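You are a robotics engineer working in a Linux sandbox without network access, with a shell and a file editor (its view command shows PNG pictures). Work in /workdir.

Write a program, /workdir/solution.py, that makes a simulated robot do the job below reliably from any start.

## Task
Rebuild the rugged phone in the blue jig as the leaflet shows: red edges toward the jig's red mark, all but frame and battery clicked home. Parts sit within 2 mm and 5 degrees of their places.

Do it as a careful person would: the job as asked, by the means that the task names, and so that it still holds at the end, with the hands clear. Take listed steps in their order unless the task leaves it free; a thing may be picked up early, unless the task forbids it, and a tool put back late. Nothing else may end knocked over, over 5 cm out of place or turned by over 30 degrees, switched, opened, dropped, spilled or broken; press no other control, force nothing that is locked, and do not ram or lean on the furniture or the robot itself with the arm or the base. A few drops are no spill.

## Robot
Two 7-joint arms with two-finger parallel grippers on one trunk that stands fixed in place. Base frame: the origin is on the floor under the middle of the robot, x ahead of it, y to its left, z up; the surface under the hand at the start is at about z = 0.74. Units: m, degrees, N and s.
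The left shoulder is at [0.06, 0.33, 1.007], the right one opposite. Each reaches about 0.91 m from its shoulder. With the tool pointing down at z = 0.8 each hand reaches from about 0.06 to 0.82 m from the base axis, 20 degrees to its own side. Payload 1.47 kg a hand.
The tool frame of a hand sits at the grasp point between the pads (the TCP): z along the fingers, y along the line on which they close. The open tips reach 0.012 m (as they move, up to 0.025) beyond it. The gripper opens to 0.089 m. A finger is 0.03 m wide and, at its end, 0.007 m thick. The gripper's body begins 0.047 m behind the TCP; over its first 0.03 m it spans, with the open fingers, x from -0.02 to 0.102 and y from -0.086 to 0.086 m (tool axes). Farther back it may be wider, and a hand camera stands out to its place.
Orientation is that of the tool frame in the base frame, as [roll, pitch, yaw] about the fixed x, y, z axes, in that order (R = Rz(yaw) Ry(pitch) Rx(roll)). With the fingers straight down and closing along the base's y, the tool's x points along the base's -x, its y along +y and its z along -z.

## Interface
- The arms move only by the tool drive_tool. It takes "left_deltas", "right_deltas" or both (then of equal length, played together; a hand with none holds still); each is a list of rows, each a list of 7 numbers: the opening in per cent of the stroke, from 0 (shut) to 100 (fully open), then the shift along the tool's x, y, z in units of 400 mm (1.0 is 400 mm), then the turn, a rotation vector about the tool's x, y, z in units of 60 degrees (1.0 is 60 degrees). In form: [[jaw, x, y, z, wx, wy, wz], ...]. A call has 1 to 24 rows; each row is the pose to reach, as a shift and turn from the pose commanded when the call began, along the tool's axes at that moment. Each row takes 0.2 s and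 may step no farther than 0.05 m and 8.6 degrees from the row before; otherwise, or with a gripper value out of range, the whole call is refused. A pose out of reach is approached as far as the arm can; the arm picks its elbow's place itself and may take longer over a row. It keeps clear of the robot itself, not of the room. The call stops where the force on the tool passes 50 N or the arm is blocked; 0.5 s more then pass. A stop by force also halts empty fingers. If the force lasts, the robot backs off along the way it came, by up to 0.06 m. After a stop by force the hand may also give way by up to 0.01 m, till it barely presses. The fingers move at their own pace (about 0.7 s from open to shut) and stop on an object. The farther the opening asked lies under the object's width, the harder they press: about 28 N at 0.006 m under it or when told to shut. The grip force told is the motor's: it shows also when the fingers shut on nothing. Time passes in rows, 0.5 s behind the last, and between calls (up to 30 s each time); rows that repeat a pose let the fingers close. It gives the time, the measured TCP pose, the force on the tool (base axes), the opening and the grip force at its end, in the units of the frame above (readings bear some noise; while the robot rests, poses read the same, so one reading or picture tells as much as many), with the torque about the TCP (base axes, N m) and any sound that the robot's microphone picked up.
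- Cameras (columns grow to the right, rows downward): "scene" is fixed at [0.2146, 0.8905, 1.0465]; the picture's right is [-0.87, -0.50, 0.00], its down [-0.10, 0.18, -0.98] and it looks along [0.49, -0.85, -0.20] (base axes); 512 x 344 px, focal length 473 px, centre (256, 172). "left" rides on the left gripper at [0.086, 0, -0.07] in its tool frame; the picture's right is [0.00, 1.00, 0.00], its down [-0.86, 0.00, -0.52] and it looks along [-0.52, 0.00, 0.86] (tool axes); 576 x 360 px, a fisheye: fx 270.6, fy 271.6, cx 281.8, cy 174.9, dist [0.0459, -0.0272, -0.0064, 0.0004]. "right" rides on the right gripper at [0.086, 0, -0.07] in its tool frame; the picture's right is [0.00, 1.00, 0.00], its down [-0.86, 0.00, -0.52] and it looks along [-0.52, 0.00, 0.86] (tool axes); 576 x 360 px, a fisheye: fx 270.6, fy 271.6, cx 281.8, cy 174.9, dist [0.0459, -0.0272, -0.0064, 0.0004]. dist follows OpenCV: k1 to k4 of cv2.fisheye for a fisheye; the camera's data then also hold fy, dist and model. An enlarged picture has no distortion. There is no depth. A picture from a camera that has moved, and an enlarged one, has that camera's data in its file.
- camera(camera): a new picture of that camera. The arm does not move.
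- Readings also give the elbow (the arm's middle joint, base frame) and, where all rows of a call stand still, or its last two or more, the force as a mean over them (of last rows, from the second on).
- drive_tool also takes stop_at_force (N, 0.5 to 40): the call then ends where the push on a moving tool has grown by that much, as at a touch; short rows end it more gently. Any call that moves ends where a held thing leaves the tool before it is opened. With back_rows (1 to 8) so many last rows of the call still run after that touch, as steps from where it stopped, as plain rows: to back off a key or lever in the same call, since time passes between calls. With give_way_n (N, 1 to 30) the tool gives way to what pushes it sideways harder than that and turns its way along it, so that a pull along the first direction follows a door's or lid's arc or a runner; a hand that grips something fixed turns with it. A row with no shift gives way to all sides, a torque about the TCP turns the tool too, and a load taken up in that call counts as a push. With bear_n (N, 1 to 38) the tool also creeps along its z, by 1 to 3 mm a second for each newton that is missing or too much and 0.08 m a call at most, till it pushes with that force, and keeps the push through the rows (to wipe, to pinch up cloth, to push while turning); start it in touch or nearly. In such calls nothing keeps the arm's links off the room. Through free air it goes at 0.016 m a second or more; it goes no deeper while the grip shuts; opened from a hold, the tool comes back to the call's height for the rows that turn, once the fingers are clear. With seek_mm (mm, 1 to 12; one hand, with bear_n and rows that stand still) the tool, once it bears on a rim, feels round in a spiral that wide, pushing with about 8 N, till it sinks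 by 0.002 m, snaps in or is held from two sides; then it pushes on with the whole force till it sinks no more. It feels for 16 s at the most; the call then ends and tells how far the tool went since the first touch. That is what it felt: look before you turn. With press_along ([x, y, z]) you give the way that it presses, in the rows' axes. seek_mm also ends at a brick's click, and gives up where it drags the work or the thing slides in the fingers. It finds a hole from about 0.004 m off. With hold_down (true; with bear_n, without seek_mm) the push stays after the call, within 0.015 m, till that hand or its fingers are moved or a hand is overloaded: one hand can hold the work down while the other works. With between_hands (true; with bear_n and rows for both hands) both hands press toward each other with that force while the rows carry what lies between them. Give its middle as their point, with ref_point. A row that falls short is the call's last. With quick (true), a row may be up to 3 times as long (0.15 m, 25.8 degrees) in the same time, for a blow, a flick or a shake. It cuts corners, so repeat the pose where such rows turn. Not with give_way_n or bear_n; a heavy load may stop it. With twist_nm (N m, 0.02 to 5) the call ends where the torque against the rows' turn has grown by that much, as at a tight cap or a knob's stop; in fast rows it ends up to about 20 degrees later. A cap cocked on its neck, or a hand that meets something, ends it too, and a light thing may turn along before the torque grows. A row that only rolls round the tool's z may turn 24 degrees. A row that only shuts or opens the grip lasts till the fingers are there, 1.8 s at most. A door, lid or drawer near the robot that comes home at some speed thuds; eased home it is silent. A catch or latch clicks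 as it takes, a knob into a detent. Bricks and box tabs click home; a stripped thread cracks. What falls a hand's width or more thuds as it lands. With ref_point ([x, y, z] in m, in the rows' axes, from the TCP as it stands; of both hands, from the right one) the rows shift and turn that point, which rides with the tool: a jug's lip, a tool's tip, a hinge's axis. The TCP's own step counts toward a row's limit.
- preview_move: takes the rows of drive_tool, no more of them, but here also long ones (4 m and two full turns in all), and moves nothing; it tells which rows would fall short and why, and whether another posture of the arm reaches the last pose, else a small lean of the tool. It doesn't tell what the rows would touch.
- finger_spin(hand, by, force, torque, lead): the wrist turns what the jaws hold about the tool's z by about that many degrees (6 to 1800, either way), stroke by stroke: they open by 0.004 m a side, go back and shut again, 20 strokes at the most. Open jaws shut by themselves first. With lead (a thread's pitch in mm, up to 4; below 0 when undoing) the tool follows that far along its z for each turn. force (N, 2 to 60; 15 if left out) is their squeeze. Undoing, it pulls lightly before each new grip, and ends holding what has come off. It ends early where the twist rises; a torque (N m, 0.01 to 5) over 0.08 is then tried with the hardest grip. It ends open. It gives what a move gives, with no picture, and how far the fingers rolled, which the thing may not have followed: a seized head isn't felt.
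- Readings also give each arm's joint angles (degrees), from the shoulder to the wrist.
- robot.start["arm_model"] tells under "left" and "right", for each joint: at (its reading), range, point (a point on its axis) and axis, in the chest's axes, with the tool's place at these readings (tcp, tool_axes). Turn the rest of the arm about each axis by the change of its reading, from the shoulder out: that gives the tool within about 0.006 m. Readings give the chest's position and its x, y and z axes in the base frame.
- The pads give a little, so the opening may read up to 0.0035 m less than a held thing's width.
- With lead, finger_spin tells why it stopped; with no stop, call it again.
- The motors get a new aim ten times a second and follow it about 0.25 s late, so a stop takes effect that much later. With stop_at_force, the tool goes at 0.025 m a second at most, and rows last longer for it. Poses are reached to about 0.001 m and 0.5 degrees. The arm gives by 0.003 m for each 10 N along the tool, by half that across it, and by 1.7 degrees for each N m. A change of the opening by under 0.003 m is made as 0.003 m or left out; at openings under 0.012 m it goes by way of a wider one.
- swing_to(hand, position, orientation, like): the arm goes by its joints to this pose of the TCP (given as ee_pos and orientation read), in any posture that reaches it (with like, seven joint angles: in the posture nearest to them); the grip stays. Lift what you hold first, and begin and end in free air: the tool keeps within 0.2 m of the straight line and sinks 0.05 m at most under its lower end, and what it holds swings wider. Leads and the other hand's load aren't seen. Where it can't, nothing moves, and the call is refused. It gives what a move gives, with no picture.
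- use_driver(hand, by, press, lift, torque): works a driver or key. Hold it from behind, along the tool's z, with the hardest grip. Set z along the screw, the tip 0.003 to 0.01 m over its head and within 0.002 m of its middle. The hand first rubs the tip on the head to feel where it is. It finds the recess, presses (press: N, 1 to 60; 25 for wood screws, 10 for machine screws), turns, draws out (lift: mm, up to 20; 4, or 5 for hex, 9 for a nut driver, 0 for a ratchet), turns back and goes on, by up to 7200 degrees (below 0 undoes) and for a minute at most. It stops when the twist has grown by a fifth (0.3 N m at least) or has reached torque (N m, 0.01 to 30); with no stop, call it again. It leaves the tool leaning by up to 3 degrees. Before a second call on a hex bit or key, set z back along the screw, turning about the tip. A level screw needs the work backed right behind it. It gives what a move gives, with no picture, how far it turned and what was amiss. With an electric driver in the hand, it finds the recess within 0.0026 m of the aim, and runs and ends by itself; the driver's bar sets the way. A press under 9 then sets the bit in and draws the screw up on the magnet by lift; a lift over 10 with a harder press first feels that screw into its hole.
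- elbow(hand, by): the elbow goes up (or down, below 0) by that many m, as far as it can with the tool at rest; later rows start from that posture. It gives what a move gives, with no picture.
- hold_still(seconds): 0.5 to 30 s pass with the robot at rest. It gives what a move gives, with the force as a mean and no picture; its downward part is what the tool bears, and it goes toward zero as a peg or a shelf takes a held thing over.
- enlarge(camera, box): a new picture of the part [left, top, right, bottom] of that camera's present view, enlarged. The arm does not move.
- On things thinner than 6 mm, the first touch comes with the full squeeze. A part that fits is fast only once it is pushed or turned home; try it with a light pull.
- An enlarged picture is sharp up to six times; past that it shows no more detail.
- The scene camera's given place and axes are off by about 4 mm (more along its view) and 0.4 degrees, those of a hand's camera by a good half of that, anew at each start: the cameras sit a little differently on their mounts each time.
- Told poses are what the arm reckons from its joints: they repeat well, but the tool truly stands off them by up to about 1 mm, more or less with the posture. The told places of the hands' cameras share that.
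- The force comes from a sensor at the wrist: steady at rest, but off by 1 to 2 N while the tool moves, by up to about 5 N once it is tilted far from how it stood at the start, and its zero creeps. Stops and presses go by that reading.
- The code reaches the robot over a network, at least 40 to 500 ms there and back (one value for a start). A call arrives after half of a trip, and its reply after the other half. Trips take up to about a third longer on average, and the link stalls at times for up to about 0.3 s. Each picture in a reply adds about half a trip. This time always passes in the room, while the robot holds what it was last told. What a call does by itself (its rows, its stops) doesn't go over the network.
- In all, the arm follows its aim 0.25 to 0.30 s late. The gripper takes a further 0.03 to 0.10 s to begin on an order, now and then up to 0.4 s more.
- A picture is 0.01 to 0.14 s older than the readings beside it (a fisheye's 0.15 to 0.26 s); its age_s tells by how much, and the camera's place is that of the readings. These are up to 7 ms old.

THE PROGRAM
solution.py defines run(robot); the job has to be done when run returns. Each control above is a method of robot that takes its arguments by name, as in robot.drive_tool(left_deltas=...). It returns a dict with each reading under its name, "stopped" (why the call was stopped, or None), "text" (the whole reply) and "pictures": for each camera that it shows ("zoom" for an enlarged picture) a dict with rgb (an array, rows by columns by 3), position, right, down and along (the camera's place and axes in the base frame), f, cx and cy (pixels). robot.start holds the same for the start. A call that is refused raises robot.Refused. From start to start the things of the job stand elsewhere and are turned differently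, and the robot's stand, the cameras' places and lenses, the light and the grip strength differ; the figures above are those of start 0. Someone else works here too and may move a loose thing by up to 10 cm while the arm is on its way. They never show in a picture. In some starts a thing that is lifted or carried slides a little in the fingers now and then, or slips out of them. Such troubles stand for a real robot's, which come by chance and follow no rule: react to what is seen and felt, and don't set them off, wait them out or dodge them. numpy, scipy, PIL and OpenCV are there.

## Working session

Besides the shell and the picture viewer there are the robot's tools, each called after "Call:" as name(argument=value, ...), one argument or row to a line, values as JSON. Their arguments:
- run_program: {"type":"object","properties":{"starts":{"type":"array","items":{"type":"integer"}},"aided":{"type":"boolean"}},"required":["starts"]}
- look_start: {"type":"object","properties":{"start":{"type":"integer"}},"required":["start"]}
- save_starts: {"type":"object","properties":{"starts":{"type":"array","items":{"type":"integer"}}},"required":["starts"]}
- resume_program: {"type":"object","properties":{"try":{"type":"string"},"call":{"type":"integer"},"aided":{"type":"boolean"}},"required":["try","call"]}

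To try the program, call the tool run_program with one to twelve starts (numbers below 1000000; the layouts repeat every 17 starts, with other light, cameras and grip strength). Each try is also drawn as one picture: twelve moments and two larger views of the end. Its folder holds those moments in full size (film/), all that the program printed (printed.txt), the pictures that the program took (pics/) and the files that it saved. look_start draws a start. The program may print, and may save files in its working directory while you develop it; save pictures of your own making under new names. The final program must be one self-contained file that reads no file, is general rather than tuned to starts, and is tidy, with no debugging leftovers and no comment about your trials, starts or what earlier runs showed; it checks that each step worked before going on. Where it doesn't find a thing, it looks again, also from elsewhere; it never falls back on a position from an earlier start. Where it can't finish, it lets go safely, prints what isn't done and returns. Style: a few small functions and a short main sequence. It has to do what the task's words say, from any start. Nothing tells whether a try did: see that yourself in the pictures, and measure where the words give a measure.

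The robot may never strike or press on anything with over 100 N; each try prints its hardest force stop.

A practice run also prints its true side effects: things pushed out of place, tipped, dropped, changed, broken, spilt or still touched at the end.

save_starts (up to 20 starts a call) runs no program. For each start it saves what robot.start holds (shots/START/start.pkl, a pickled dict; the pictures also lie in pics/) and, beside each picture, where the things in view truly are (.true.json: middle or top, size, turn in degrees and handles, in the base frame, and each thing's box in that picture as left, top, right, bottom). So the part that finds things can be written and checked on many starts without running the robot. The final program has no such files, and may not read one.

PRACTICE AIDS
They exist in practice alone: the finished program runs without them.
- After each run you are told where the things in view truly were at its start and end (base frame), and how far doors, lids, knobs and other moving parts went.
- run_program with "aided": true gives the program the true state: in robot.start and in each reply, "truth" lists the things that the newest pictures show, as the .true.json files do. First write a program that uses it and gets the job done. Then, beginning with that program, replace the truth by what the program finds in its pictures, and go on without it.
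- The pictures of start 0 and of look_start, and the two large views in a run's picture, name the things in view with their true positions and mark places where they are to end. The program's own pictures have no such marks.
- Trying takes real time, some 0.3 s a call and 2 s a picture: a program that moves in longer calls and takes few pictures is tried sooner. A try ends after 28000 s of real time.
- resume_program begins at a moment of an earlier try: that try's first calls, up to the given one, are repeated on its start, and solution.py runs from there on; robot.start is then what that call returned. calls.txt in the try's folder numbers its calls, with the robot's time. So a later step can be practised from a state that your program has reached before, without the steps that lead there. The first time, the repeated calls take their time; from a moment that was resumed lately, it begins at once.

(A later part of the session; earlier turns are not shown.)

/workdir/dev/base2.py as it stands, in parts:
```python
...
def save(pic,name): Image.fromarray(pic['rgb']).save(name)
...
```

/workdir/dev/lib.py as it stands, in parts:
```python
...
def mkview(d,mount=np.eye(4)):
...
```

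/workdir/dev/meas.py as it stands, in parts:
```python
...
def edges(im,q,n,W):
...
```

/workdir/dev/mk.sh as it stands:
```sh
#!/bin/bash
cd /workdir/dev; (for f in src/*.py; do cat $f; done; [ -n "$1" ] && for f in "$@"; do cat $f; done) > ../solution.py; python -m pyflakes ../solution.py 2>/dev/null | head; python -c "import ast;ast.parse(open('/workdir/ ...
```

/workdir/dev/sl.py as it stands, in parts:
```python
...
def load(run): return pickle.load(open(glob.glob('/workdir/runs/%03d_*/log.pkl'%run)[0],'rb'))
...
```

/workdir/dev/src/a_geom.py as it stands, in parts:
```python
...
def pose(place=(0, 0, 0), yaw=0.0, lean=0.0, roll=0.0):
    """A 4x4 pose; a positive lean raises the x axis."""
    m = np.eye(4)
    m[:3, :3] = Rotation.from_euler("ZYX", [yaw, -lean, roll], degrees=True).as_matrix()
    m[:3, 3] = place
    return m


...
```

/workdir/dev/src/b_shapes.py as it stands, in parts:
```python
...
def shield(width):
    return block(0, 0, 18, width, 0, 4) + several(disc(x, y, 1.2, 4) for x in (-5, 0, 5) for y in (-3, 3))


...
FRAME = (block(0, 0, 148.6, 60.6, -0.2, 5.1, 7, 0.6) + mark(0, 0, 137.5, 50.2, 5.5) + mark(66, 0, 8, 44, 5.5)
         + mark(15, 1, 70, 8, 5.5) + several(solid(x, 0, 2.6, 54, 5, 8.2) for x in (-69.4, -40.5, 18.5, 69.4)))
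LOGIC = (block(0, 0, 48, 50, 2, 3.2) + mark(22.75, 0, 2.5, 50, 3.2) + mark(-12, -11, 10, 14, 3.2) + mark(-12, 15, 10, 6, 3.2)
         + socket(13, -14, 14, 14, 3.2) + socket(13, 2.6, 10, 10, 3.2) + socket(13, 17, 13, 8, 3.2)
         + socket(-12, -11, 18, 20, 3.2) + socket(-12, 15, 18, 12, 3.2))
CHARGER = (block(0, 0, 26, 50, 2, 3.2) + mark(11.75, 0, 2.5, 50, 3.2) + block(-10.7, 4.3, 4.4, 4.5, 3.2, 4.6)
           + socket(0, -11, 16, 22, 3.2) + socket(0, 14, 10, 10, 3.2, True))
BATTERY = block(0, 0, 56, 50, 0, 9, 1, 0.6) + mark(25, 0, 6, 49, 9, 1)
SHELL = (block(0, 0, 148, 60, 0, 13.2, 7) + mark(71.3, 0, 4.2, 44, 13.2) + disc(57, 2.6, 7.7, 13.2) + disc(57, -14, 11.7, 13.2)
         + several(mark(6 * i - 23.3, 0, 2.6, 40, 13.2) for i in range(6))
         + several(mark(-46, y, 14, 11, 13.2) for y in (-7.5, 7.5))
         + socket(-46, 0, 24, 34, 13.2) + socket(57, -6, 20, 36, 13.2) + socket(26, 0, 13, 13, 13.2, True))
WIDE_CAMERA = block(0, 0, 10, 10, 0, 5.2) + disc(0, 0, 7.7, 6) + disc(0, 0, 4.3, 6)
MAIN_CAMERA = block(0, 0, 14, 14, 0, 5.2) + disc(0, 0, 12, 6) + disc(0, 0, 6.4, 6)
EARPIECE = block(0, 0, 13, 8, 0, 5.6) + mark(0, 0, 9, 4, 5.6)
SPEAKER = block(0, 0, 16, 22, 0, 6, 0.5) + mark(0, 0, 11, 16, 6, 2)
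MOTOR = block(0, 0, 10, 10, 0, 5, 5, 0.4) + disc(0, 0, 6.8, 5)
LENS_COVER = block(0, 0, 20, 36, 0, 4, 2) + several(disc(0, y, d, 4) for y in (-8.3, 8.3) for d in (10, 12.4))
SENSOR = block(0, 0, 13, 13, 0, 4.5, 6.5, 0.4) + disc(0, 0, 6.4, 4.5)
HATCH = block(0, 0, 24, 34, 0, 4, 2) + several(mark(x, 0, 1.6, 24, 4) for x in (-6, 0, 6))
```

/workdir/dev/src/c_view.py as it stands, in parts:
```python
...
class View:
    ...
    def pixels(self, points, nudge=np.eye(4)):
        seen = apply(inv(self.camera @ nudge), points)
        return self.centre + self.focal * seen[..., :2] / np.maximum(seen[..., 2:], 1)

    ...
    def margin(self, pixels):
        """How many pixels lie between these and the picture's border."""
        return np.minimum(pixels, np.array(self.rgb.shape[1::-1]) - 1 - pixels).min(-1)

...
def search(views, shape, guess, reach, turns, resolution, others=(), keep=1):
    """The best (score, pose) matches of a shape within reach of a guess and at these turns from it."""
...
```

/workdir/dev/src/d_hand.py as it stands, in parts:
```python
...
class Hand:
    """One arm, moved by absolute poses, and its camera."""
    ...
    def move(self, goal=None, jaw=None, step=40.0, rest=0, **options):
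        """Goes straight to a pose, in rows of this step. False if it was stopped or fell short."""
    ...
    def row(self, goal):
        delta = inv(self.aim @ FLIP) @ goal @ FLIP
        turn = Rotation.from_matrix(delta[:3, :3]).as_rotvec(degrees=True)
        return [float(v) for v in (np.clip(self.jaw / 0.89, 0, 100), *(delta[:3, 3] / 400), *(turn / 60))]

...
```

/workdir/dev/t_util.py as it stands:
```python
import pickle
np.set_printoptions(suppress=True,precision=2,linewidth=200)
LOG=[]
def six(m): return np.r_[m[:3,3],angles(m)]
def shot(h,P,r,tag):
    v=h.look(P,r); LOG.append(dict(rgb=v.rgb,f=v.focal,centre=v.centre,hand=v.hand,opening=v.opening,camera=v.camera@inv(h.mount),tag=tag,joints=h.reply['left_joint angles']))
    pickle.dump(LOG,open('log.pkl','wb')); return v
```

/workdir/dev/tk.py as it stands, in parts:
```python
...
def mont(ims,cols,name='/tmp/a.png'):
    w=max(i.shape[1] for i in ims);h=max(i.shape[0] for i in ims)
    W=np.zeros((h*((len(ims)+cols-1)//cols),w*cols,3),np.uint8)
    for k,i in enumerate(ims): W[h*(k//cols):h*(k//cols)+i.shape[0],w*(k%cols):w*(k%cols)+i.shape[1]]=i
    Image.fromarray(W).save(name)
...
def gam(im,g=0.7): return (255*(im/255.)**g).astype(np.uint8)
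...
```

```bash
cd /workdir; python - <<'E'
import json,glob
for s in range(17):
    T={}
    for f in glob.glob(f'shots/{s}/pics/*.true.json'):
        for t in json.load(open(f))['things']: T[t['name']]=t
    def g(n):
        t=T.get(n); return '%4d %4d %4d'%(t['centre'][0]*1000,t['centre'][1]*1000,(t['yaw']+180)%360) if t else '     -        '
    print('%2d'%s,' | '.join(g(n) for n in ['screen frame','back shell','logic board','thick battery','wide camera','card hatch','finger sensor']), [n for n in T if 'jig' in n])
E
cat dev/t_cal.py; cat dev/refine.py; ls runs/014_start12 runs/018_start13; cat runs/018_start13/calls.txt | tail -5
```

```text
 0  678  170   88 |  779  190   85 |  535   27   91 |  710   30   91 |  554  376   83 |  776  349   83 |  782  401   83 []
 1  433  227  290 |  709  196   61 |  574   30   91 |  749   31   91 |  554  365   92 |  777  373   92 |      -         []
 2  687  177  280 |  786  195   98 |  575   28   91 |  750   30   91 |  488  360   84 |  710  336   84 |  716  388   84 []
 3  628  201   88 |  721  193   99 |  518   28   97 |  692   48   97 |  479  367   84 |  702  344   84 |  707  396   84 []
 4  644  230   86 |  737  209   94 |  508   38   86 |  682   26   86 |  438  364   89 |  662  360   89 |  663  412   89 []
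 5  692  264   89 |  780  260   90 |  551   89   87 |  725   79   87 |  533  428   86 |  757  414   86 |  760  465   86 []
 6  418  213  239 |  712  249   85 |  496   25   91 |  671   28   91 |  487  377   89 |  711  374   89 |  711  426   89 []
 7  646  206  267 |  728  213   89 |  534   41   89 |  709   39   89 |  501  359   89 |  725  354   89 |  726  406   89 []
 8  694  241  100 |  796  277   84 |  597   74   94 |  772   87   94 |  560  431   88 |  784  425   88 |  786  477   88 []
 9  440  231  123 |  709  222  152 |  580   70   90 |  755   70   90 |  566  417   93 |  789  428   93 |      -         []
10  689  241   95 |  778  296  271 |  533   99   89 |  708   96   89 |  561  435   90 |  785  436   90 |  785  488   90 []
11  675  263   90 |  762  291   85 |  505  129   89 |  679  126   89 |  562  481   86 |  785  464   86 |      -         []
12  727  229  273 |  814  186   92 |  629   43   92 |  804   50   92 |  524  351   92 |  748  358   92 |  746  410   92 []
13  636  182   87 |  732  200   88 |  441   30   91 |  616   34   91 |  497  344   97 |  720  372   97 |  713  424   97 []
14  735  202  269 |  827  190  275 |  630   20   90 |  805   20   90 |  604  354   90 |  828  355   90 |      -         []
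15  689  233  271 |  775  258   95 |  580   70   90 |  755   70   90 |  508  423   82 |  730  391   82 |      -         []
16  388  239  276 |  691  222  175 |  456   69   90 |  631   69   90 |  502  417   88 |  726  410   88 |      -         []
def run(robot):
    Hand(robot,'right').move(pose((300,-300,1060),180))
    h=Hand(robot,'left')
    for P,nm in (((524,211,752),'jig'),((636,183,745),'frame')):
        for hd in (180,90,0,-90):
            h.move(pose((P[0],P[1],850),hd),rest=3); shot(h,P,95,nm); print(nm,six(h.pose),h.reply['left_joint angles'])
    for hd,u in ((90,1),(-90,-1),(-90,1),(90,-1)):
        h.move(pose((524,211+u*66-60*np.sign(hd),830),hd),rest=3); shot(h,(524,211+u*66,752),48,'jigend')
    h.move(pose((524,211,830),90),rest=3); shot(h,(524,211,752),95,'rep'); print(h.reply['left_joint angles'])
    for by in (0.1,-0.2,-0.1):
        h.read(robot.elbow(hand='left',by=by)); h.move(rest=3); shot(h,(524,211,752),95,'rep'); print(six(h.pose),h.reply['left_joint angles'],h.reply['left_elbow'])
    h.read(robot.elbow(hand='left',by=0.2))
    h.move(pose((524,211,790),90),jaw=0,rest=3); h.move(pose((524,211,770),90),step=1,stop_at_force=2); print('jig touch',six(h.pose),h.reply['left_force'])
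    h.move(pose((524,211,830),90)); h.move(pose((420,211,830),0))
    for w in (13,56):
        for lean in (0,5,10,20,30,40):
            h.move(pose((420,211,778),0,lean),jaw=w,rest=3); h.move(pose((420,211,750),0,lean),step=1.5,stop_at_force=2); print(w,lean,six(h.pose),h.reply['left_force'],h.opening)
            h.move(shifted(h.aim,UP*12))
    h.move(shifted(h.aim,UP*50))
from lib import *
from scipy.optimize import least_squares
def refine(fn,par,groups,sig=(.4,.4,.4,.15,.1,.1),reaches=(8,6,4,3,2,2),psig=3,gs=(3,3,3,2,.1,.1),quiet=False):
    """groups: list of (views,pose,others)"""
    names=list(par); p0=np.array([par[k] for k in names],float)+1e-3*np.random.RandomState(0).rand(len(names))
    VV=[(g,v) for g,G in enumerate(groups) for v in G[0]]
    nP,nG=len(names),len(groups); x=np.zeros(nP+6*nG+6*len(VV))
    pri=np.r_[np.full(nP,psig),np.tile(gs,nG),np.tile(sig,len(VV))]
    def at(x,i):
        g=VV[i][0]; return groups[g][1]@nudge(x[nP+6*g:nP+6*g+6])@nudge(x[nP+6*nG+6*i:][:6])
    sh=lambda x:fn(**dict(zip(names,p0+x[:nP])))
    for R in reaches:
        S=sh(x); dS=[(sh(x+1e-5*e).edges[:,:3]-S.edges[:,:3])/1e-5 for e in np.eye(len(x))[:nP]]
        A=[];b=[];w=[]
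        for i,(g,v) in enumerate(VV):
            m=at(x,i); ok=v.visible(S,m,groups[g][2]); e=S.edges[ok]
            if len(e)<5: continue
            q=v.pixels(apply(m,e[:,:3])); pl,n,ww=nearest_edges(v,q,v.pixels(apply(m,e[:,:3]+.1*np.cross(UP,e[:,3:6]))),R)
            J=np.zeros((len(e),len(x)))
            for k in range(nP): J[:,k]=((v.pixels(apply(m,e[:,:3]+.01*dS[k][ok]))-q)*n).sum(1)*100
            for k in range(6):
                J[:,nP+6*g+k]=J[:,nP+6*nG+6*i+k]=((v.pixels(apply(m@nudge(np.eye(6)[k]*.01),e[:,:3]))-q)*n).sum(1)*100
            A.append(J);b.append(((pl-q)*n).sum(1));w.append(ww)
        A=np.vstack(A);b=np.concatenate(b);w=np.concatenate(w); d=np.zeros(len(x)); P=2/pri**2
        for _ in range(5):
            t=w/(1+((b-A@d)/(R/3))**2); d=np.linalg.solve(A.T*t@A+np.diag(P),A.T*t@b-P*x)
        x+=d
    r=b-A@d
    print({k:round(float(a),2) for k,a in zip(names,p0+x[:nP])},'share %.2f mad %.2f'%(np.mean((w>.3)&(abs(r)<1.2)),np.median(abs(r[w>.3]))))
    if not quiet:
        for g in range(nG): print('  group',six(groups[g][1]@nudge(x[nP+6*g:nP+6*g+6])))
    return sh(x),[at(x,i) for i in range(len(VV))]
runs/014_start12:
calls.txt
film
film.png
pics
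printed.txt
solution.py
survey.pkl

runs/018_start13:
calls.txt
film
film.png
log.pkl
pics
printed.txt
solution.py
399 633.6 s enlarge
400 637.6 s drive_tool
401 637.7 s enlarge
402 641.7 s drive_tool
403 641.9 s enlarge
```

```bash
cd /workdir/dev; cat > s1.py <<'E'
from lib import *
V,T0,T1=pickle.load(open('/workdir/runs/014_start12/survey.pkl','rb'))
V=[mkview(d) for d in V]
def mosaic(views,x0,x1,y0,y1,res,z=755):
    X,Y=np.meshgrid(np.arange(x1,x0,-res),np.arange(y1,y0,-res),indexing='ij'); G=np.dstack([X,Y,0*X+z])
    out=np.zeros(G.shape,np.uint8); best=np.zeros(X.shape)
    for v in views:
        p=v.pixels(G).astype(np.float32); m=v.margin(p); im=cv2.remap(v.rgb,p[...,0],p[...,1],cv2.INTER_LINEAR)
        out[m>best]=im[m>best]; best=np.maximum(best,m)
    return out
print(V[0].rgb.shape)
from PIL import Image
Image.fromarray(gam(mosaic(V[:12],330,880,-70,600,0.55))).save('/tmp/a.png')
E
python s1.py
```

```text
(576, 576, 3)
```

View /tmp/a.png

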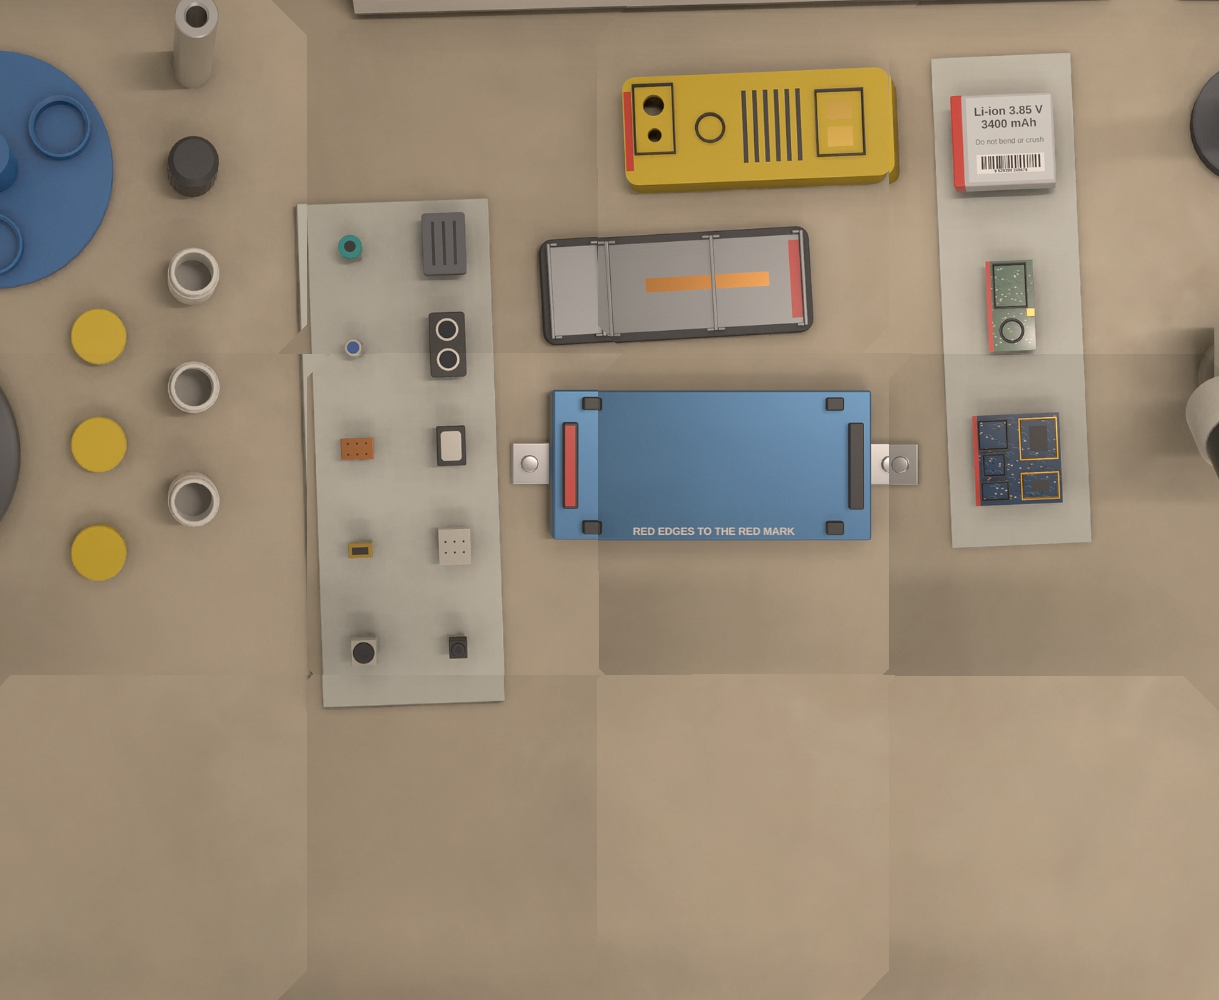

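```bash
cd /workdir; python - <<'E'
import pickle,numpy as np
np.set_printoptions(suppress=True,precision=3,linewidth=200)
for s in (0,5):
    S=pickle.load(open(f'shots/{s}/start.pkl','rb'))
    print(S.keys()); m=S['arm_model']['left']; print(m); print(S['chest position'])
E
cat > dev/t_survey2.py <<'E'
def run(robot):
    Hand(robot,'right').move(pose((300,-300,1060),180))
    h=Hand(robot,'left')
    for i,x in enumerate((330,500,670,840)):
        for y in (505,340,175,10)[::(-1)**i]:
            ok=h.move(pose((min(x+20,620),y,990),0,31),rest=3)
            if not ok: print('short',x,y,h.reply['text'][-200:])
            shot(h,(x,y,750),110,'tile')
    print(h.reply['left_joint angles'],h.reply['clock'])
E
dev/mk.sh t_util.py t_survey2.py
```

```text
dict_keys(['stopped', 'text', 'clock', 'left_ee_pos', 'left_orientation', 'left_force', 'left_wrist_torque', 'left_grip_width', 'left_grasp_force', 'left_joint angles', 'left_elbow', 'right_ee_pos', 'right_orientation', 'right_force', 'right_wrist_torque', 'right_grip_width', 'right_grasp_force', 'right_joint angles', 'right_elbow', 'chest position', 'chest axes', 'pictures', 'arm_model'])
{'at': [-59.69, -38.86, 41.88, 128.67, 24.97, 83.01, 151.95], 'range': [[-175.0, 175.0], [-116.0, 118.0], [-175.0, 175.0], [-3.0, 181.0], [-175.0, 175.0], [-95.0, 178.0], [-175.0, 175.0]], 'point': [[0.06, 0.33, 0.0], [0.06, 0.33, 0.0], [-0.0328, 0.1713, 0.2281], [0.0128, 0.1799, 0.2527], [0.3359, 0.3147, 0.2807], [0.3359, 0.3147, 0.2807], [0.403, 0.3504, 0.1837]], 'axis': [[0.0, 0.0, -1.0], [-0.8633, 0.5046, 0.0], [0.3166, 0.5417, -0.7786], [-0.3805, 0.8245, 0.4189], [-0.8762, -0.4662, 0.1218], [-0.4698, 0.8828, -0.0001], [0.0, 0.0002, 1.0]], 'slides': [False, False, False, False, False, False, False], 'tcp': [0.403, 0.3504, 0.0339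], 'tool_axes': [[-1.0, 0.0006, 0.0], [0.0006, 1.0, -0.0002], [0.0, -0.0002, -1.0]]}
[0.0002, -0.0, 1.0071]
dict_keys(['stopped', 'text', 'clock', 'left_ee_pos', 'left_orientation', 'left_force', 'left_wrist_torque', 'left_grip_width', 'left_grasp_force', 'left_joint angles', 'left_elbow', 'right_ee_pos', 'right_orientation', 'right_force', 'right_wrist_torque', 'right_grip_width', 'right_grasp_force', 'right_joint angles', 'right_elbow', 'chest position', 'chest axes', 'pictures', 'arm_model'])
{'at': [-30.82, -28.45, 16.21, 126.12, 7.79, 81.37, 162.45], 'range': [[-175.0, 175.0], [-116.0, 118.0], [-175.0, 175.0], [-3.0, 181.0], [-175.0, 175.0], [-95.0, 178.0], [-175.0, 175.0]], 'point': [[0.06, 0.33, 0.0], [0.06, 0.33, 0.0], [-0.0599, 0.2585, 0.2576], [-0.0143, 0.2686, 0.2816], [0.3225, 0.3648, 0.3066], [0.3225, 0.3648, 0.3066], [0.3951, 0.3878, 0.2097]], 'axis': [[0.0, 0.0, -1.0], [-0.5124, 0.8587, 0.0], [0.4091, 0.2441, -0.8792], [-0.2813, 0.9504, 0.133], [-0.9424, -0.2997, 0.1487], [-0.3032, 0.9529, -0.0011], [-0.0016, 0.0006, 1.0]], 'slides': [False, False, False, False, False, False, False], 'tcp': [0.3953, 0.3877, 0.0599], 'tool_axes': [[-1.0, -0.0017, -0.0016], [-0.0017, 1.0, -0.0006], [0.0016, -0.0006, -1.0]]}
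[0.0001, 0.0001, 1.007]
```

Call:
run_program(
  starts=[0,1,6,8,9,11,14,16],
)

```text
start 0: the program ran to its end; ended at 43 s after 36 calls; force stops 0; side effects: none; picture: runs/019_start0/film.png
truly, at the start (base frame, m): screen frame middle [0.678, 0.17, 0.744], turned -92.0 degrees; thick battery middle [0.71, 0.03, 0.755], turned -89.0 degrees; logic board middle [0.535, 0.027, 0.753], turned -89.0 degrees; charging board middle [0.62, 0.028, 0.753], turned -89.0 degrees; main camera middle [0.56, 0.428, 0.754], turned -97.0 degrees; wide camera middle [0.554, 0.376, 0.754], turned -97.0 degrees; earpiece middle [0.615, 0.421, 0.754], turned -97.0 degrees; large shield middle [0.609, 0.369, 0.753], turned -97.0 degrees; small shield middle [0.671, 0.414, 0.753], turned -97.0 degrees; loudspeaker middle [0.665, 0.363, 0.754], turned -97.0 degrees; vibration motor middle [0.727, 0.407, 0.754], turned -97.0 degrees; back shell middle [0.779, 0.19, 0.747], turned -95.0 degrees; lens cover middle [0.72, 0.356, 0.753], turned -97.0 degrees; finger sensor middle [0.782, 0.401, 0.753], turned -97.0 degrees; card hatch middle [0.776, 0.349, 0.753], turned -97.0 degrees; stage clip middle [0.374, -0.17, 0.759], turned 180.0 degrees
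truly, at the end (base frame, m): screen frame middle [0.678, 0.17, 0.744], turned -92.0 degrees; thick battery middle [0.71, 0.03, 0.755], turned -89.0 degrees; logic board middle [0.535, 0.027, 0.753], turned -89.0 degrees; charging board middle [0.62, 0.028, 0.753], turned -89.0 degrees; main camera middle [0.56, 0.428, 0.754], turned -97.0 degrees; wide camera middle [0.554, 0.376, 0.754], turned -97.0 degrees; earpiece middle [0.615, 0.421, 0.754], turned -97.0 degrees; large shield middle [0.609, 0.369, 0.753], turned -97.0 degrees; small shield middle [0.671, 0.414, 0.753], turned -97.0 degrees; loudspeaker middle [0.665, 0.363, 0.754], turned -97.0 degrees; vibration motor middle [0.727, 0.407, 0.754], turned -97.0 degrees; back shell middle [0.779, 0.19, 0.747], turned -95.0 degrees; lens cover middle [0.72, 0.356, 0.753], turned -97.0 degrees; finger sensor middle [0.782, 0.401, 0.753], turned -97.0 degrees; card hatch middle [0.776, 0.349, 0.753], turned -97.0 degrees; screw pot middle [0.618, 0.497, 0.752], turned -90.0 degrees
[-16.3, 4.2, -2.8, 119.6, 21.6, 28.1, -35.6] 43.0

start 1: the program ran to its end; ended at 44 s after 36 calls; force stops 0; side effects: none; picture: runs/019_start1/film.png
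truly, at the start (base frame, m): screen frame middle [0.433, 0.227, 0.744], turned 110.0 degrees; thick battery middle [0.749, 0.031, 0.755], turned -89.0 degrees; logic board middle [0.574, 0.03, 0.753], turned -89.0 degrees; charging board middle [0.659, 0.03, 0.753], turned -89.0 degrees; main camera middle [0.552, 0.416, 0.754], turned -88.0 degrees; wide camera middle [0.554, 0.365, 0.754], turned -88.0 degrees; large shield middle [0.61, 0.367, 0.753], turned -88.0 degrees; small shield middle [0.664, 0.421, 0.753], turned -88.0 degrees; loudspeaker middle [0.666, 0.369, 0.754], turned -88.0 degrees; back shell middle [0.709, 0.196, 0.747], turned -119.0 degrees; lens cover middle [0.721, 0.371, 0.753], turned -88.0 degrees; card hatch middle [0.777, 0.373, 0.753], turned -88.0 degrees; pot lid middle [0.525, 0.55, 0.744], turned -90.0 degrees; screw pot middle [0.556, 0.497, 0.752], turned -90.0 degrees; stage clip middle [0.374, -0.17, 0.759], turned 180.0 degrees; pot lid middle [0.586, 0.55, 0.744], turned -90.0 degrees
truly, at the end (base frame, m): screen frame middle [0.433, 0.227, 0.744], turned 110.0 degrees; thick battery middle [0.749, 0.031, 0.755], turned -89.0 degrees; logic board middle [0.574, 0.03, 0.753], turned -89.0 degrees; charging board middle [0.659, 0.03, 0.753], turned -89.0 degrees; main camera middle [0.552, 0.416, 0.754], turned -88.0 degrees; wide camera middle [0.554, 0.365, 0.754], turned -88.0 degrees; large shield middle [0.61, 0.367, 0.753], turned -88.0 degrees; small shield middle [0.664, 0.421, 0.753], turned -88.0 degrees; loudspeaker middle [0.666, 0.369, 0.754], turned -88.0 degrees; vibration motor middle [0.72, 0.423, 0.754], turned -88.0 degrees; back shell middle [0.709, 0.196, 0.747], turned -119.0 degrees; lens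 cover middle [0.721, 0.371, 0.753], turned -88.0 degrees; finger sensor middle [0.775, 0.425, 0.753], turned -88.0 degrees; card hatch middle [0.777, 0.373, 0.753], turned -88.0 degrees; screw pot middle [0.618, 0.497, 0.752], turned -90.0 degrees; screw pot middle [0.68, 0.497, 0.752], turned -90.0 degrees
[0.6, 4.5, -20.0, 119.3, 23.6, 29.0, -37.1] 43.7

start 6: the program ran to its end; ended at 53 s after 36 calls; force stops 0; side effects: none; picture: runs/019_start6/film.png
truly, at the start (base frame, m): screen frame middle [0.418, 0.213, 0.744], turned 59.0 degrees; thick battery middle [0.671, 0.028, 0.755], turned -89.0 degrees; logic board middle [0.496, 0.025, 0.753], turned -89.0 degrees; charging board middle [0.581, 0.026, 0.753], turned -89.0 degrees; main camera middle [0.487, 0.429, 0.754], turned -91.0 degrees; wide camera middle [0.487, 0.377, 0.754], turned -91.0 degrees; earpiece middle [0.543, 0.428, 0.754], turned -91.0 degrees; large shield middle [0.543, 0.376, 0.753], turned -91.0 degrees; small shield middle [0.599, 0.428, 0.753], turned -91.0 degrees; loudspeaker middle [0.599, 0.376, 0.754], turned -91.0 degrees; back shell middle [0.712, 0.249, 0.747], turned -95.0 degrees; lens cover middle [0.655, 0.375, 0.753], turned -91.0 degrees; finger sensor middle [0.711, 0.426, 0.753], turned -91.0 degrees; card hatch middle [0.711, 0.374, 0.753], turned -91.0 degrees; microscope head middle [0.564, -0.085, 0.8], turned -90.0 degrees; narrow parts board middle [0.586, 0.026, 0.745], turned -89.0 degrees
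truly, at the end (base frame, m): screen frame middle [0.418, 0.213, 0.744], turned 59.0 degrees; thick battery middle [0.671, 0.028, 0.755], turned -89.0 degrees; logic board middle [0.496, 0.025, 0.753], turned -89.0 degrees; charging board middle [0.581, 0.026, 0.753], turned -89.0 degrees; main camera middle [0.487, 0.429, 0.754], turned -91.0 degrees; wide camera middle [0.487, 0.377, 0.754], turned -91.0 degrees; earpiece middle [0.543, 0.428, 0.754], turned -91.0 degrees; large shield middle [0.543, 0.376, 0.753], turned -91.0 degrees; small shield middle [0.599, 0.428, 0.753], turned -91.0 degrees; loudspeaker middle [0.599, 0.376, 0.754], turned -91.0 degrees; back shell middle [0.712, 0.249, 0.747], turned -95.0 degrees; lens cover middle [0.655, 0.375, 0.753], turned -91.0 degrees; finger sensor middle [0.711, 0.426, 0.753], turned -91.0 degrees; card hatch middle [0.711, 0.374, 0.753], turned -91.0 degrees; screw pot middle [0.63, 0.497, 0.752], turned -90.0 degrees; screw pot middle [0.568, 0.497, 0.752], turned -90.0 degrees
[-96.8, 55.8, 96.1, 114.9, -67.7, 51.6, 21.9] 52.9

start 8: the program ran to its end; ended at 46 s after 36 calls; force stops 0; side effects: none; picture: runs/019_start8/film.png
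truly, at the start (base frame, m): screen frame middle [0.694, 0.241, 0.744], turned -80.0 degrees; thick battery middle [0.772, 0.087, 0.755], turned -86.0 degrees; logic board middle [0.597, 0.074, 0.753], turned -86.0 degrees; charging board middle [0.682, 0.08, 0.753], turned -86.0 degrees; main camera middle [0.562, 0.483, 0.754], turned -92.0 degrees; wide camera middle [0.56, 0.431, 0.754], turned -92.0 degrees; earpiece middle [0.618, 0.482, 0.754], turned -92.0 degrees; large shield middle [0.616, 0.43, 0.753], turned -92.0 degrees; small shield middle [0.674, 0.48, 0.753], turned -92.0 degrees; loudspeaker middle [0.672, 0.428, 0.754], turned -92.0 degrees; back shell middle [0.796, 0.277, 0.747], turned -96.0 degrees; lens cover middle [0.728, 0.426, 0.753], turned -92.0 degrees; finger sensor middle [0.786, 0.477, 0.753], turned -92.0 degrees; card hatch middle [0.784, 0.425, 0.753], turned -92.0 degrees; microscope head middle [0.614, -0.035, 0.8], turned -90.0 degrees; stage clip middle [0.374, -0.12, 0.759], turned 180.0 degrees
truly, at the end (base frame, m): screen frame middle [0.694, 0.241, 0.744], turned -80.0 degrees; thick battery middle [0.772, 0.087, 0.755], turned -86.0 degrees; logic board middle [0.597, 0.074, 0.753], turned -86.0 degrees; charging board middle [0.682, 0.08, 0.753], turned -86.0 degrees; main camera middle [0.562, 0.483, 0.754], turned -92.0 degrees; wide camera middle [0.56, 0.431, 0.754], turned -92.0 degrees; earpiece middle [0.618, 0.482, 0.754], turned -92.0 degrees; large shield middle [0.616, 0.43, 0.753], turned -92.0 degrees; small shield middle [0.674, 0.48, 0.753], turned -92.0 degrees; loudspeaker middle [0.672, 0.428, 0.754], turned -92.0 degrees; vibration motor middle [0.73, 0.478, 0.754], turned -92.0 degrees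; back shell middle [0.796, 0.277, 0.747], turned -96.0 degrees; lens cover middle [0.728, 0.426, 0.753], turned -92.0 degrees; finger sensor middle [0.786, 0.477, 0.753], turned -92.0 degrees; card hatch middle [0.784, 0.425, 0.753], turned -92.0 degrees; screw pot middle [0.618, 0.547, 0.752], turned -90.0 degrees
[-34.5, 4.3, 15.7, 119.8, 18.6, 27.7, -33.5] 45.7

start 9: the program ran to its end; ended at 55 s after 36 calls; force stops 0; side effects: none; picture: runs/019_start9/film.png
truly, at the start (base frame, m): screen frame middle [0.44, 0.231, 0.744], turned -57.0 degrees; thick battery middle [0.755, 0.07, 0.755], turned -90.0 degrees; logic board middle [0.58, 0.07, 0.753], turned -90.0 degrees; charging board middle [0.665, 0.07, 0.753], turned -90.0 degrees; main camera middle [0.563, 0.469, 0.754], turned -87.0 degrees; wide camera middle [0.566, 0.417, 0.754], turned -87.0 degrees; earpiece middle [0.619, 0.471, 0.754], turned -87.0 degrees; large shield middle [0.622, 0.419, 0.753], turned -87.0 degrees; small shield middle [0.675, 0.474, 0.753], turned -87.0 degrees; loudspeaker middle [0.678, 0.422, 0.754], turned -87.0 degrees; back shell middle [0.709, 0.222, 0.747], turned -28.0 degrees; lens cover middle [0.734, 0.425, 0.753], turned -87.0 degrees; card hatch middle [0.789, 0.428, 0.753], turned -87.0 degrees; microscope head middle [0.614, -0.035, 0.8], turned -90.0 degrees; stage clip middle [0.374, -0.12, 0.759], turned 180.0 degrees; pillar middle [0.77, -0.04, 0.837], turned -90.0 degrees
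truly, at the end (base frame, m): screen frame middle [0.44, 0.231, 0.744], turned -57.0 degrees; thick battery middle [0.755, 0.07, 0.755], turned -90.0 degrees; logic board middle [0.58, 0.07, 0.753], turned -90.0 degrees; charging board middle [0.665, 0.07, 0.753], turned -90.0 degrees; main camera middle [0.563, 0.469, 0.754], turned -87.0 degrees; wide camera middle [0.566, 0.417, 0.754], turned -87.0 degrees; earpiece middle [0.619, 0.471, 0.754], turned -87.0 degrees; large shield middle [0.622, 0.419, 0.753], turned -87.0 degrees; small shield middle [0.675, 0.474, 0.753], turned -87.0 degrees; loudspeaker middle [0.678, 0.422, 0.754], turned -87.0 degrees; vibration motor middle [0.731, 0.477, 0.754], turned -87.0 degrees; back shell middle [0.709, 0.222, 0.747], turned -28.0 degrees; lens cover middle [0.734, 0.425, 0.753], turned -87.0 degrees; finger sensor middle [0.787, 0.48, 0.753], turned -87.0 degrees; card hatch middle [0.789, 0.428, 0.753], turned -87.0 degrees; screw pot middle [0.618, 0.547, 0.752], turned -90.0 degrees
[-16.1, 4.3, -3.1, 119.4, 21.5, 28.6, -35.5] 53.9

start 11: the program ran to its end; ended at 47 s after 36 calls; force stops 0; side effects: none; picture: runs/019_start11/film.png
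truly, at the start (base frame, m): screen frame middle [0.675, 0.263, 0.744], turned -90.0 degrees; thick battery middle [0.679, 0.126, 0.755], turned -91.0 degrees; logic board middle [0.505, 0.129, 0.753], turned -91.0 degrees; charging board middle [0.59, 0.128, 0.753], turned -91.0 degrees; main camera middle [0.565, 0.532, 0.754], turned -94.0 degrees; wide camera middle [0.562, 0.481, 0.754], turned -94.0 degrees; earpiece middle [0.621, 0.528, 0.754], turned -94.0 degrees; large shield middle [0.617, 0.477, 0.753], turned -94.0 degrees; small shield middle [0.677, 0.524, 0.753], turned -94.0 degrees; loudspeaker middle [0.673, 0.473, 0.754], turned -94.0 degrees; back shell middle [0.762, 0.291, 0.747], turned -95.0 degrees; lens cover middle [0.729, 0.468, 0.753], turned -94.0 degrees; card hatch middle [0.785, 0.464, 0.753], turned -94.0 degrees; stage clip middle [0.374, -0.07, 0.759], turned 180.0 degrees; stage clip middle [0.374, -0.116, 0.759], turned 180.0 degrees; stage disc middle [0.31, -0.075, 0.744], turned -90.0 degrees
truly, at the end (base frame, m): screen frame middle [0.675, 0.263, 0.744], turned -90.0 degrees; thick battery middle [0.679, 0.126, 0.755], turned -91.0 degrees; logic board middle [0.505, 0.129, 0.753], turned -91.0 degrees; charging board middle [0.59, 0.128, 0.753], turned -91.0 degrees; main camera middle [0.565, 0.532, 0.754], turned -94.0 degrees; wide camera middle [0.562, 0.481, 0.754], turned -94.0 degrees; earpiece middle [0.621, 0.528, 0.754], turned -94.0 degrees; large shield middle [0.617, 0.477, 0.753], turned -94.0 degrees; small shield middle [0.677, 0.524, 0.753], turned -94.0 degrees; loudspeaker middle [0.673, 0.473, 0.754], turned -94.0 degrees; vibration motor middle [0.733, 0.52, 0.754], turned -94.0 degrees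; back shell middle [0.762, 0.291, 0.747], turned -95.0 degrees; lens cover middle [0.729, 0.468, 0.753], turned -94.0 degrees; finger sensor middle [0.789, 0.516, 0.753], turned -94.0 degrees; card hatch middle [0.785, 0.464, 0.753], turned -94.0 degrees; long parts board middle [0.675, 0.498, 0.745], turned -94.0 degrees
[-11.0, 4.2, -8.3, 119.6, 22.2, 28.4, -36.1] 47.0

start 14: the program ran to its end; ended at 55 s after 36 calls; force stops 0; side effects: none; picture: runs/019_start14/film.png
truly, at the start (base frame, m): screen frame middle [0.735, 0.202, 0.744], turned 89.0 degrees; thick battery middle [0.805, 0.02, 0.755], turned -90.0 degrees; logic board middle [0.63, 0.02, 0.753], turned -90.0 degrees; charging board middle [0.715, 0.02, 0.753], turned -90.0 degrees; main camera middle [0.603, 0.406, 0.754], turned -90.0 degrees; wide camera middle [0.604, 0.354, 0.754], turned -90.0 degrees; earpiece middle [0.659, 0.406, 0.754], turned -90.0 degrees; large shield middle [0.66, 0.354, 0.753], turned -90.0 degrees; small shield middle [0.715, 0.406, 0.753], turned -90.0 degrees; loudspeaker middle [0.716, 0.354, 0.754], turned -90.0 degrees; back shell middle [0.827, 0.19, 0.747], turned 95.0 degrees; lens cover middle [0.772, 0.355, 0.753], turned -90.0 degrees; card hatch middle [0.828, 0.355, 0.753], turned -90.0 degrees; screw pot middle [0.606, 0.497, 0.752], turned -90.0 degrees; pot lid middle [0.575, 0.55, 0.744], turned -90.0 degrees; pot lid middle [0.636, 0.55, 0.744], turned -90.0 degrees
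truly, at the end (base frame, m): screen frame middle [0.735, 0.202, 0.744], turned 89.0 degrees; thick battery middle [0.805, 0.02, 0.755], turned -90.0 degrees; logic board middle [0.63, 0.02, 0.753], turned -90.0 degrees; charging board middle [0.715, 0.02, 0.753], turned -90.0 degrees; main camera middle [0.603, 0.406, 0.754], turned -90.0 degrees; wide camera middle [0.604, 0.354, 0.754], turned -90.0 degrees; earpiece middle [0.659, 0.406, 0.754], turned -90.0 degrees; large shield middle [0.66, 0.354, 0.753], turned -90.0 degrees; small shield middle [0.715, 0.406, 0.753], turned -90.0 degrees; loudspeaker middle [0.716, 0.354, 0.754], turned -90.0 degrees; vibration motor middle [0.771, 0.407, 0.754], turned -90.0 degrees; back shell middle [0.827, 0.19, 0.747], turned 95.0 degrees; lens cover middle [0.772, 0.355, 0.753], turned -90.0 degrees; finger sensor middle [0.827, 0.407, 0.753], turned -90.0 degrees; card hatch middle [0.828, 0.355, 0.753], turned -90.0 degrees; screw pot middle [0.606, 0.497, 0.752], turned -90.0 degrees
[-8.4, 4.3, -10.8, 119.5, 21.9, 28.4, -35.8] 54.3

start 16: the program ran to its end; ended at 54 s after 36 calls; force stops 0; side effects: none; picture: runs/019_start16/film.png
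truly, at the start (base frame, m): screen frame middle [0.388, 0.239, 0.744], turned 96.0 degrees; thick battery middle [0.631, 0.069, 0.755], turned -90.0 degrees; logic board middle [0.456, 0.069, 0.753], turned -90.0 degrees; charging board middle [0.541, 0.069, 0.753], turned -90.0 degrees; main camera middle [0.503, 0.469, 0.754], turned -92.0 degrees; wide camera middle [0.502, 0.417, 0.754], turned -92.0 degrees; earpiece middle [0.559, 0.467, 0.754], turned -92.0 degrees; large shield middle [0.558, 0.415, 0.753], turned -92.0 degrees; small shield middle [0.615, 0.465, 0.753], turned -92.0 degrees; loudspeaker middle [0.614, 0.413, 0.754], turned -92.0 degrees; back shell middle [0.691, 0.222, 0.747], turned -5.0 degrees; lens cover middle [0.67, 0.412, 0.753], turned -92.0 degrees; card hatch middle [0.726, 0.41, 0.753], turned -92.0 degrees; microscope head middle [0.564, -0.035, 0.8], turned -90.0 degrees; screw pot middle [0.506, 0.547, 0.752], turned -90.0 degrees; pot lid middle [0.475, 0.6, 0.744], turned -90.0 degrees
truly, at the end (base frame, m): screen frame middle [0.388, 0.239, 0.744], turned 96.0 degrees; thick battery middle [0.631, 0.069, 0.755], turned -90.0 degrees; logic board middle [0.456, 0.069, 0.753], turned -90.0 degrees; charging board middle [0.541, 0.069, 0.753], turned -90.0 degrees; main camera middle [0.503, 0.469, 0.754], turned -92.0 degrees; wide camera middle [0.502, 0.417, 0.754], turned -92.0 degrees; earpiece middle [0.559, 0.467, 0.754], turned -92.0 degrees; large shield middle [0.558, 0.415, 0.753], turned -92.0 degrees; small shield middle [0.615, 0.465, 0.753], turned -92.0 degrees; loudspeaker middle [0.614, 0.413, 0.754], turned -92.0 degrees; back shell middle [0.691, 0.222, 0.747], turned -5.0 degrees; lens cover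 middle [0.67, 0.412, 0.753], turned -92.0 degrees; finger sensor middle [0.727, 0.462, 0.753], turned -92.0 degrees; card hatch middle [0.726, 0.41, 0.753], turned -92.0 degrees; screw pot middle [0.63, 0.547, 0.752], turned -90.0 degrees; screw pot middle [0.568, 0.547, 0.752], turned -90.0 degrees
[-12.2, 4.1, -6.9, 119.6, 21.7, 28.3, -35.7] 53.3
```

```bash
cd /workdir/dev; cat >> lib.py <<'E'
import json
def loadrun(run,start,mount=np.eye(4)): return [mkview(d,mount) for d in pickle.load(open('/workdir/runs/%03d_start%d/log.pkl'%(run,start),'rb'))]
def truth(s):
    T={}
    for f in glob.glob(f'/workdir/shots/{s}/pics/*.true.json'):
        for t in json.load(open(f))['things']: T[t['name']]=pose((t['centre'][0]*1000,t['centre'][1]*1000,t['foot_top_z'][0]*1000),t['yaw']+180)
    if 'finger sensor' not in T: T['finger sensor']=T['card hatch']@pose((52,0,0))
    if 'vibration motor' not in T: T['vibration motor']=T['lens cover']@pose((52,0,0))
    if 'earpiece' not in T: T['earpiece']=T['large shield']@pose((52,0,0))
    return T
def mosaic(views,x0,x1,y0,y1,res,z=755):
    X,Y=np.meshgrid(np.arange(x1,x0,-res),np.arange(y1,y0,-res),indexing='ij'); G=np.dstack([X,Y,0*X+z])
    out=np.zeros(G.shape,np.uint8); best=np.zeros(X.shape)
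    for v in views:
        p=v.pixels(G).astype(np.float32); m=v.margin(p); im=cv2.remap(v.rgb,p[...,0],p[...,1],cv2.INTER_LINEAR)
        out[m>best]=im[m>best]; best=np.maximum(best,m)
    return out
E
cat > s2.py <<'E'
from lib import *
mont([mosaic(loadrun(19,s),230,950,-100,620,1.8) for s in (0,1,6,8,9,11,14,16)],4)
E
python s2.py
```

```text
(no output)
```

View /tmp/a.png

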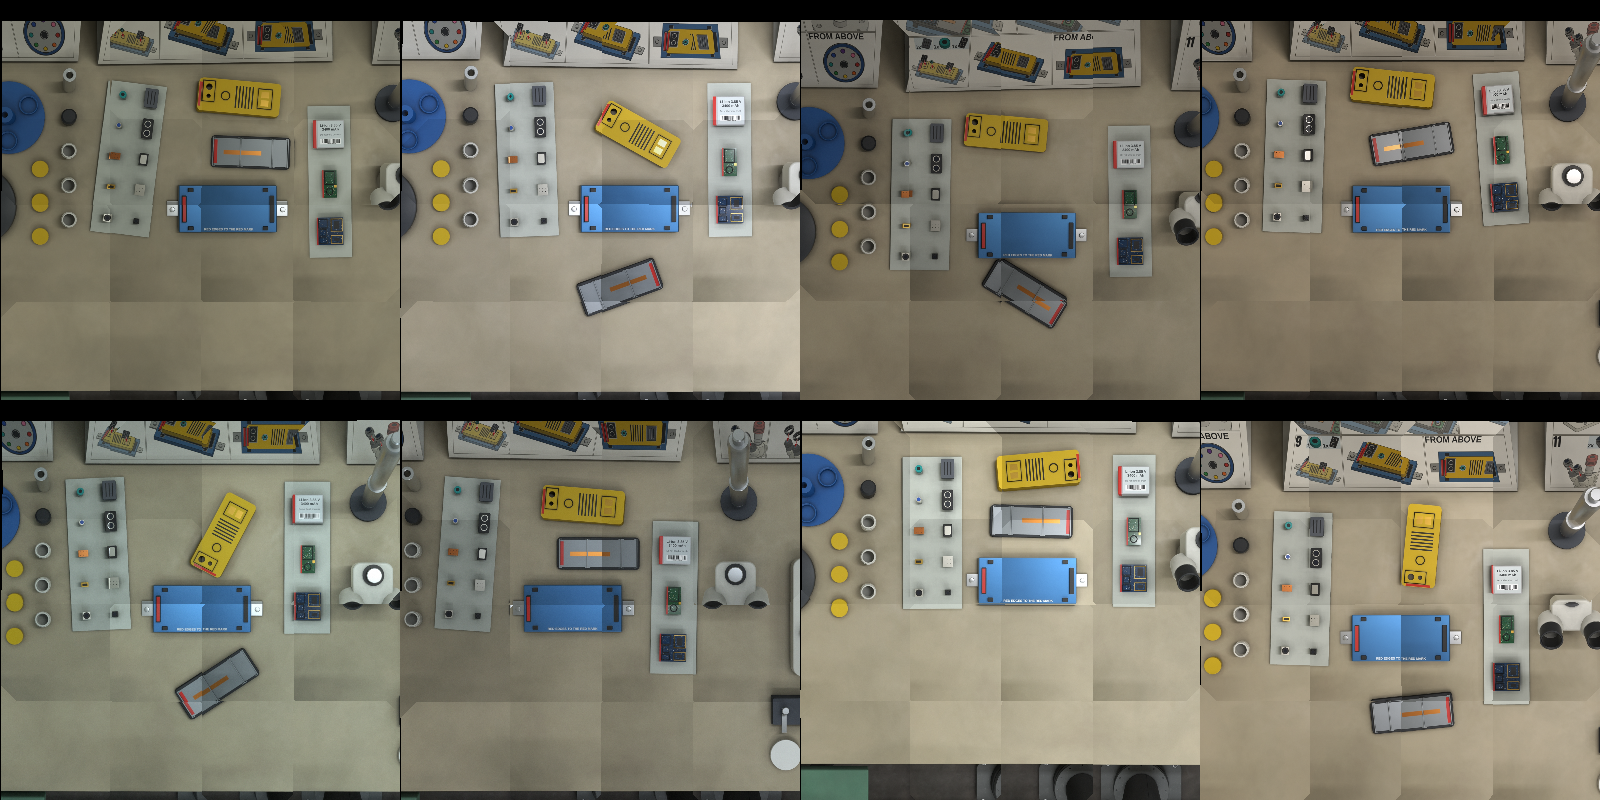

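```bash
cd /workdir/dev; cat > s3.py <<'E'
from lib import *
import time
M={'screen frame':FRAME,'logic board':LOGIC,'charging board':CHARGER,'wide camera':WIDE_CAMERA,'earpiece':EARPIECE,'main camera':MAIN_CAMERA,'large shield':shield(20),'small shield':shield(12),'loudspeaker':SPEAKER,'vibration motor':MOTOR,'thick battery':BATTERY,'back shell':SHELL,'lens cover':LENS_COVER,'finger sensor':SENSOR,'card hatch':HATCH}
out={}
for s in (0,1,6,8,9,11,14,16):
    V=loadrun(19,s); T=truth(s); t0=time.time(); row=[]
    for n,S in M.items():
        R=np.linalg.norm(S.edges[:,:2],axis=1).max(); res=np.clip(R/40,0.6,1.5); step=np.degrees(2.0*res/R)
        C=search(V,S,pose((590,260,T[n][2,3])),330,np.arange(0,360 if R>25 else 180,step),res,keep=8)
        d=[np.linalg.norm(c[1][:2,3]-T[n][:2,3]) for c in C]; k=int(np.argmin(d))
        row.append('%s %d:%.2f/%.2f'%(n.split()[0][:3],k if d[k]<6 else -1,C[k][0],max(c[0] for c,dd in zip(C,d) if dd>6)))
        out[s,n]=(C,k if d[k]<6 else -1)
    print(s,'%.0fs'%(time.time()-t0),' '.join(row),flush=True)
pickle.dump(out,open('/tmp/cands.pkl','wb'))
E
python s3.py
```

```text
0 83s scr 0:0.75/0.33 log 0:0.60/0.28 cha 0:0.64/0.42 wid 0:0.57/0.56 ear 0:0.67/0.54 mai 0:0.66/0.60 lar 0:0.58/0.54 sma 0:0.66/0.51 lou 0:0.88/0.65 vib -1:0.68/0.75 thi 0:0.84/0.61 bac 0:0.66/0.27 len 0:0.80/0.50 fin 0:0.88/0.69 car 0:0.75/0.59
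1 82s scr 0:0.73/0.31 log 0:0.62/0.28 cha 0:0.68/0.39 wid 0:0.62/0.58 ear 0:0.71/0.51 mai 0:0.54/0.54 lar 0:0.60/0.52 sma 0:0.49/0.45 lou 0:0.80/0.63 vib -1:0.67/0.72 thi 0:0.84/0.69 bac 0:0.67/0.27 len 0:0.82/0.50 fin 1:0.65/0.65 car 0:0.81/0.56
6 79s scr 0:0.68/0.32 log 0:0.58/0.23 cha 0:0.65/0.42 wid 3:0.54/0.57 ear 0:0.68/0.52 mai 0:0.64/0.54 lar 0:0.60/0.59 sma 1:0.52/0.56 lou 0:0.86/0.66 vib 0:0.77/0.71 thi 0:0.80/0.60 bac 0:0.65/0.31 len 0:0.83/0.50 fin 0:0.73/0.67 car 0:0.79/0.60
8 79s scr 0:0.72/0.33 log 0:0.61/0.25 cha 0:0.67/0.42 wid 0:0.61/0.58 ear 0:0.73/0.54 mai 0:0.72/0.61 lar 0:0.65/0.54 sma 0:0.66/0.48 lou 0:0.65/0.61 vib 1:0.75/0.75 thi 0:0.84/0.68 bac 0:0.62/0.27 len 0:0.77/0.49 fin 0:0.88/0.76 car 0:0.81/0.66
9 80s scr 0:0.72/0.33 log 0:0.59/0.30 cha 0:0.63/0.40 wid 2:0.51/0.57 ear 0:0.76/0.53 mai 0:0.70/0.60 lar 0:0.57/0.54 sma 0:0.67/0.50 lou 0:0.72/0.66 vib 0:0.77/0.75 thi 0:0.82/0.66 bac 0:0.66/0.28 len 0:0.77/0.51 fin 0:0.85/0.68 car 0:0.78/0.66
11 80s scr 0:0.75/0.34 log 0:0.58/0.25 cha 0:0.66/0.41 wid 0:0.58/0.57 ear 0:0.76/0.55 mai 0:0.59/0.57 lar 0:0.68/0.55 sma 0:0.65/0.51 lou 0:0.83/0.63 vib 2:0.70/0.72 thi 0:0.86/0.67 bac 0:0.65/0.27 len 0:0.81/0.49 fin 0:0.83/0.67 car 0:0.81/0.66
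14 80s scr 0:0.71/0.34 log 0:0.61/0.26 cha 0:0.75/0.41 wid 0:0.56/0.43 ear 0:0.70/0.52 mai 1:0.47/0.59 lar 0:0.67/0.54 sma 0:0.67/0.52 lou 0:0.83/0.66 vib 2:0.55/0.65 thi 0:0.80/0.65 bac 0:0.64/0.31 len 0:0.81/0.51 fin 0:0.86/0.61 car 0:0.78/0.59
Still running in the background as job /tmp/bash_jobs.1000/6ffccd46e2ad (pid 2821).
```

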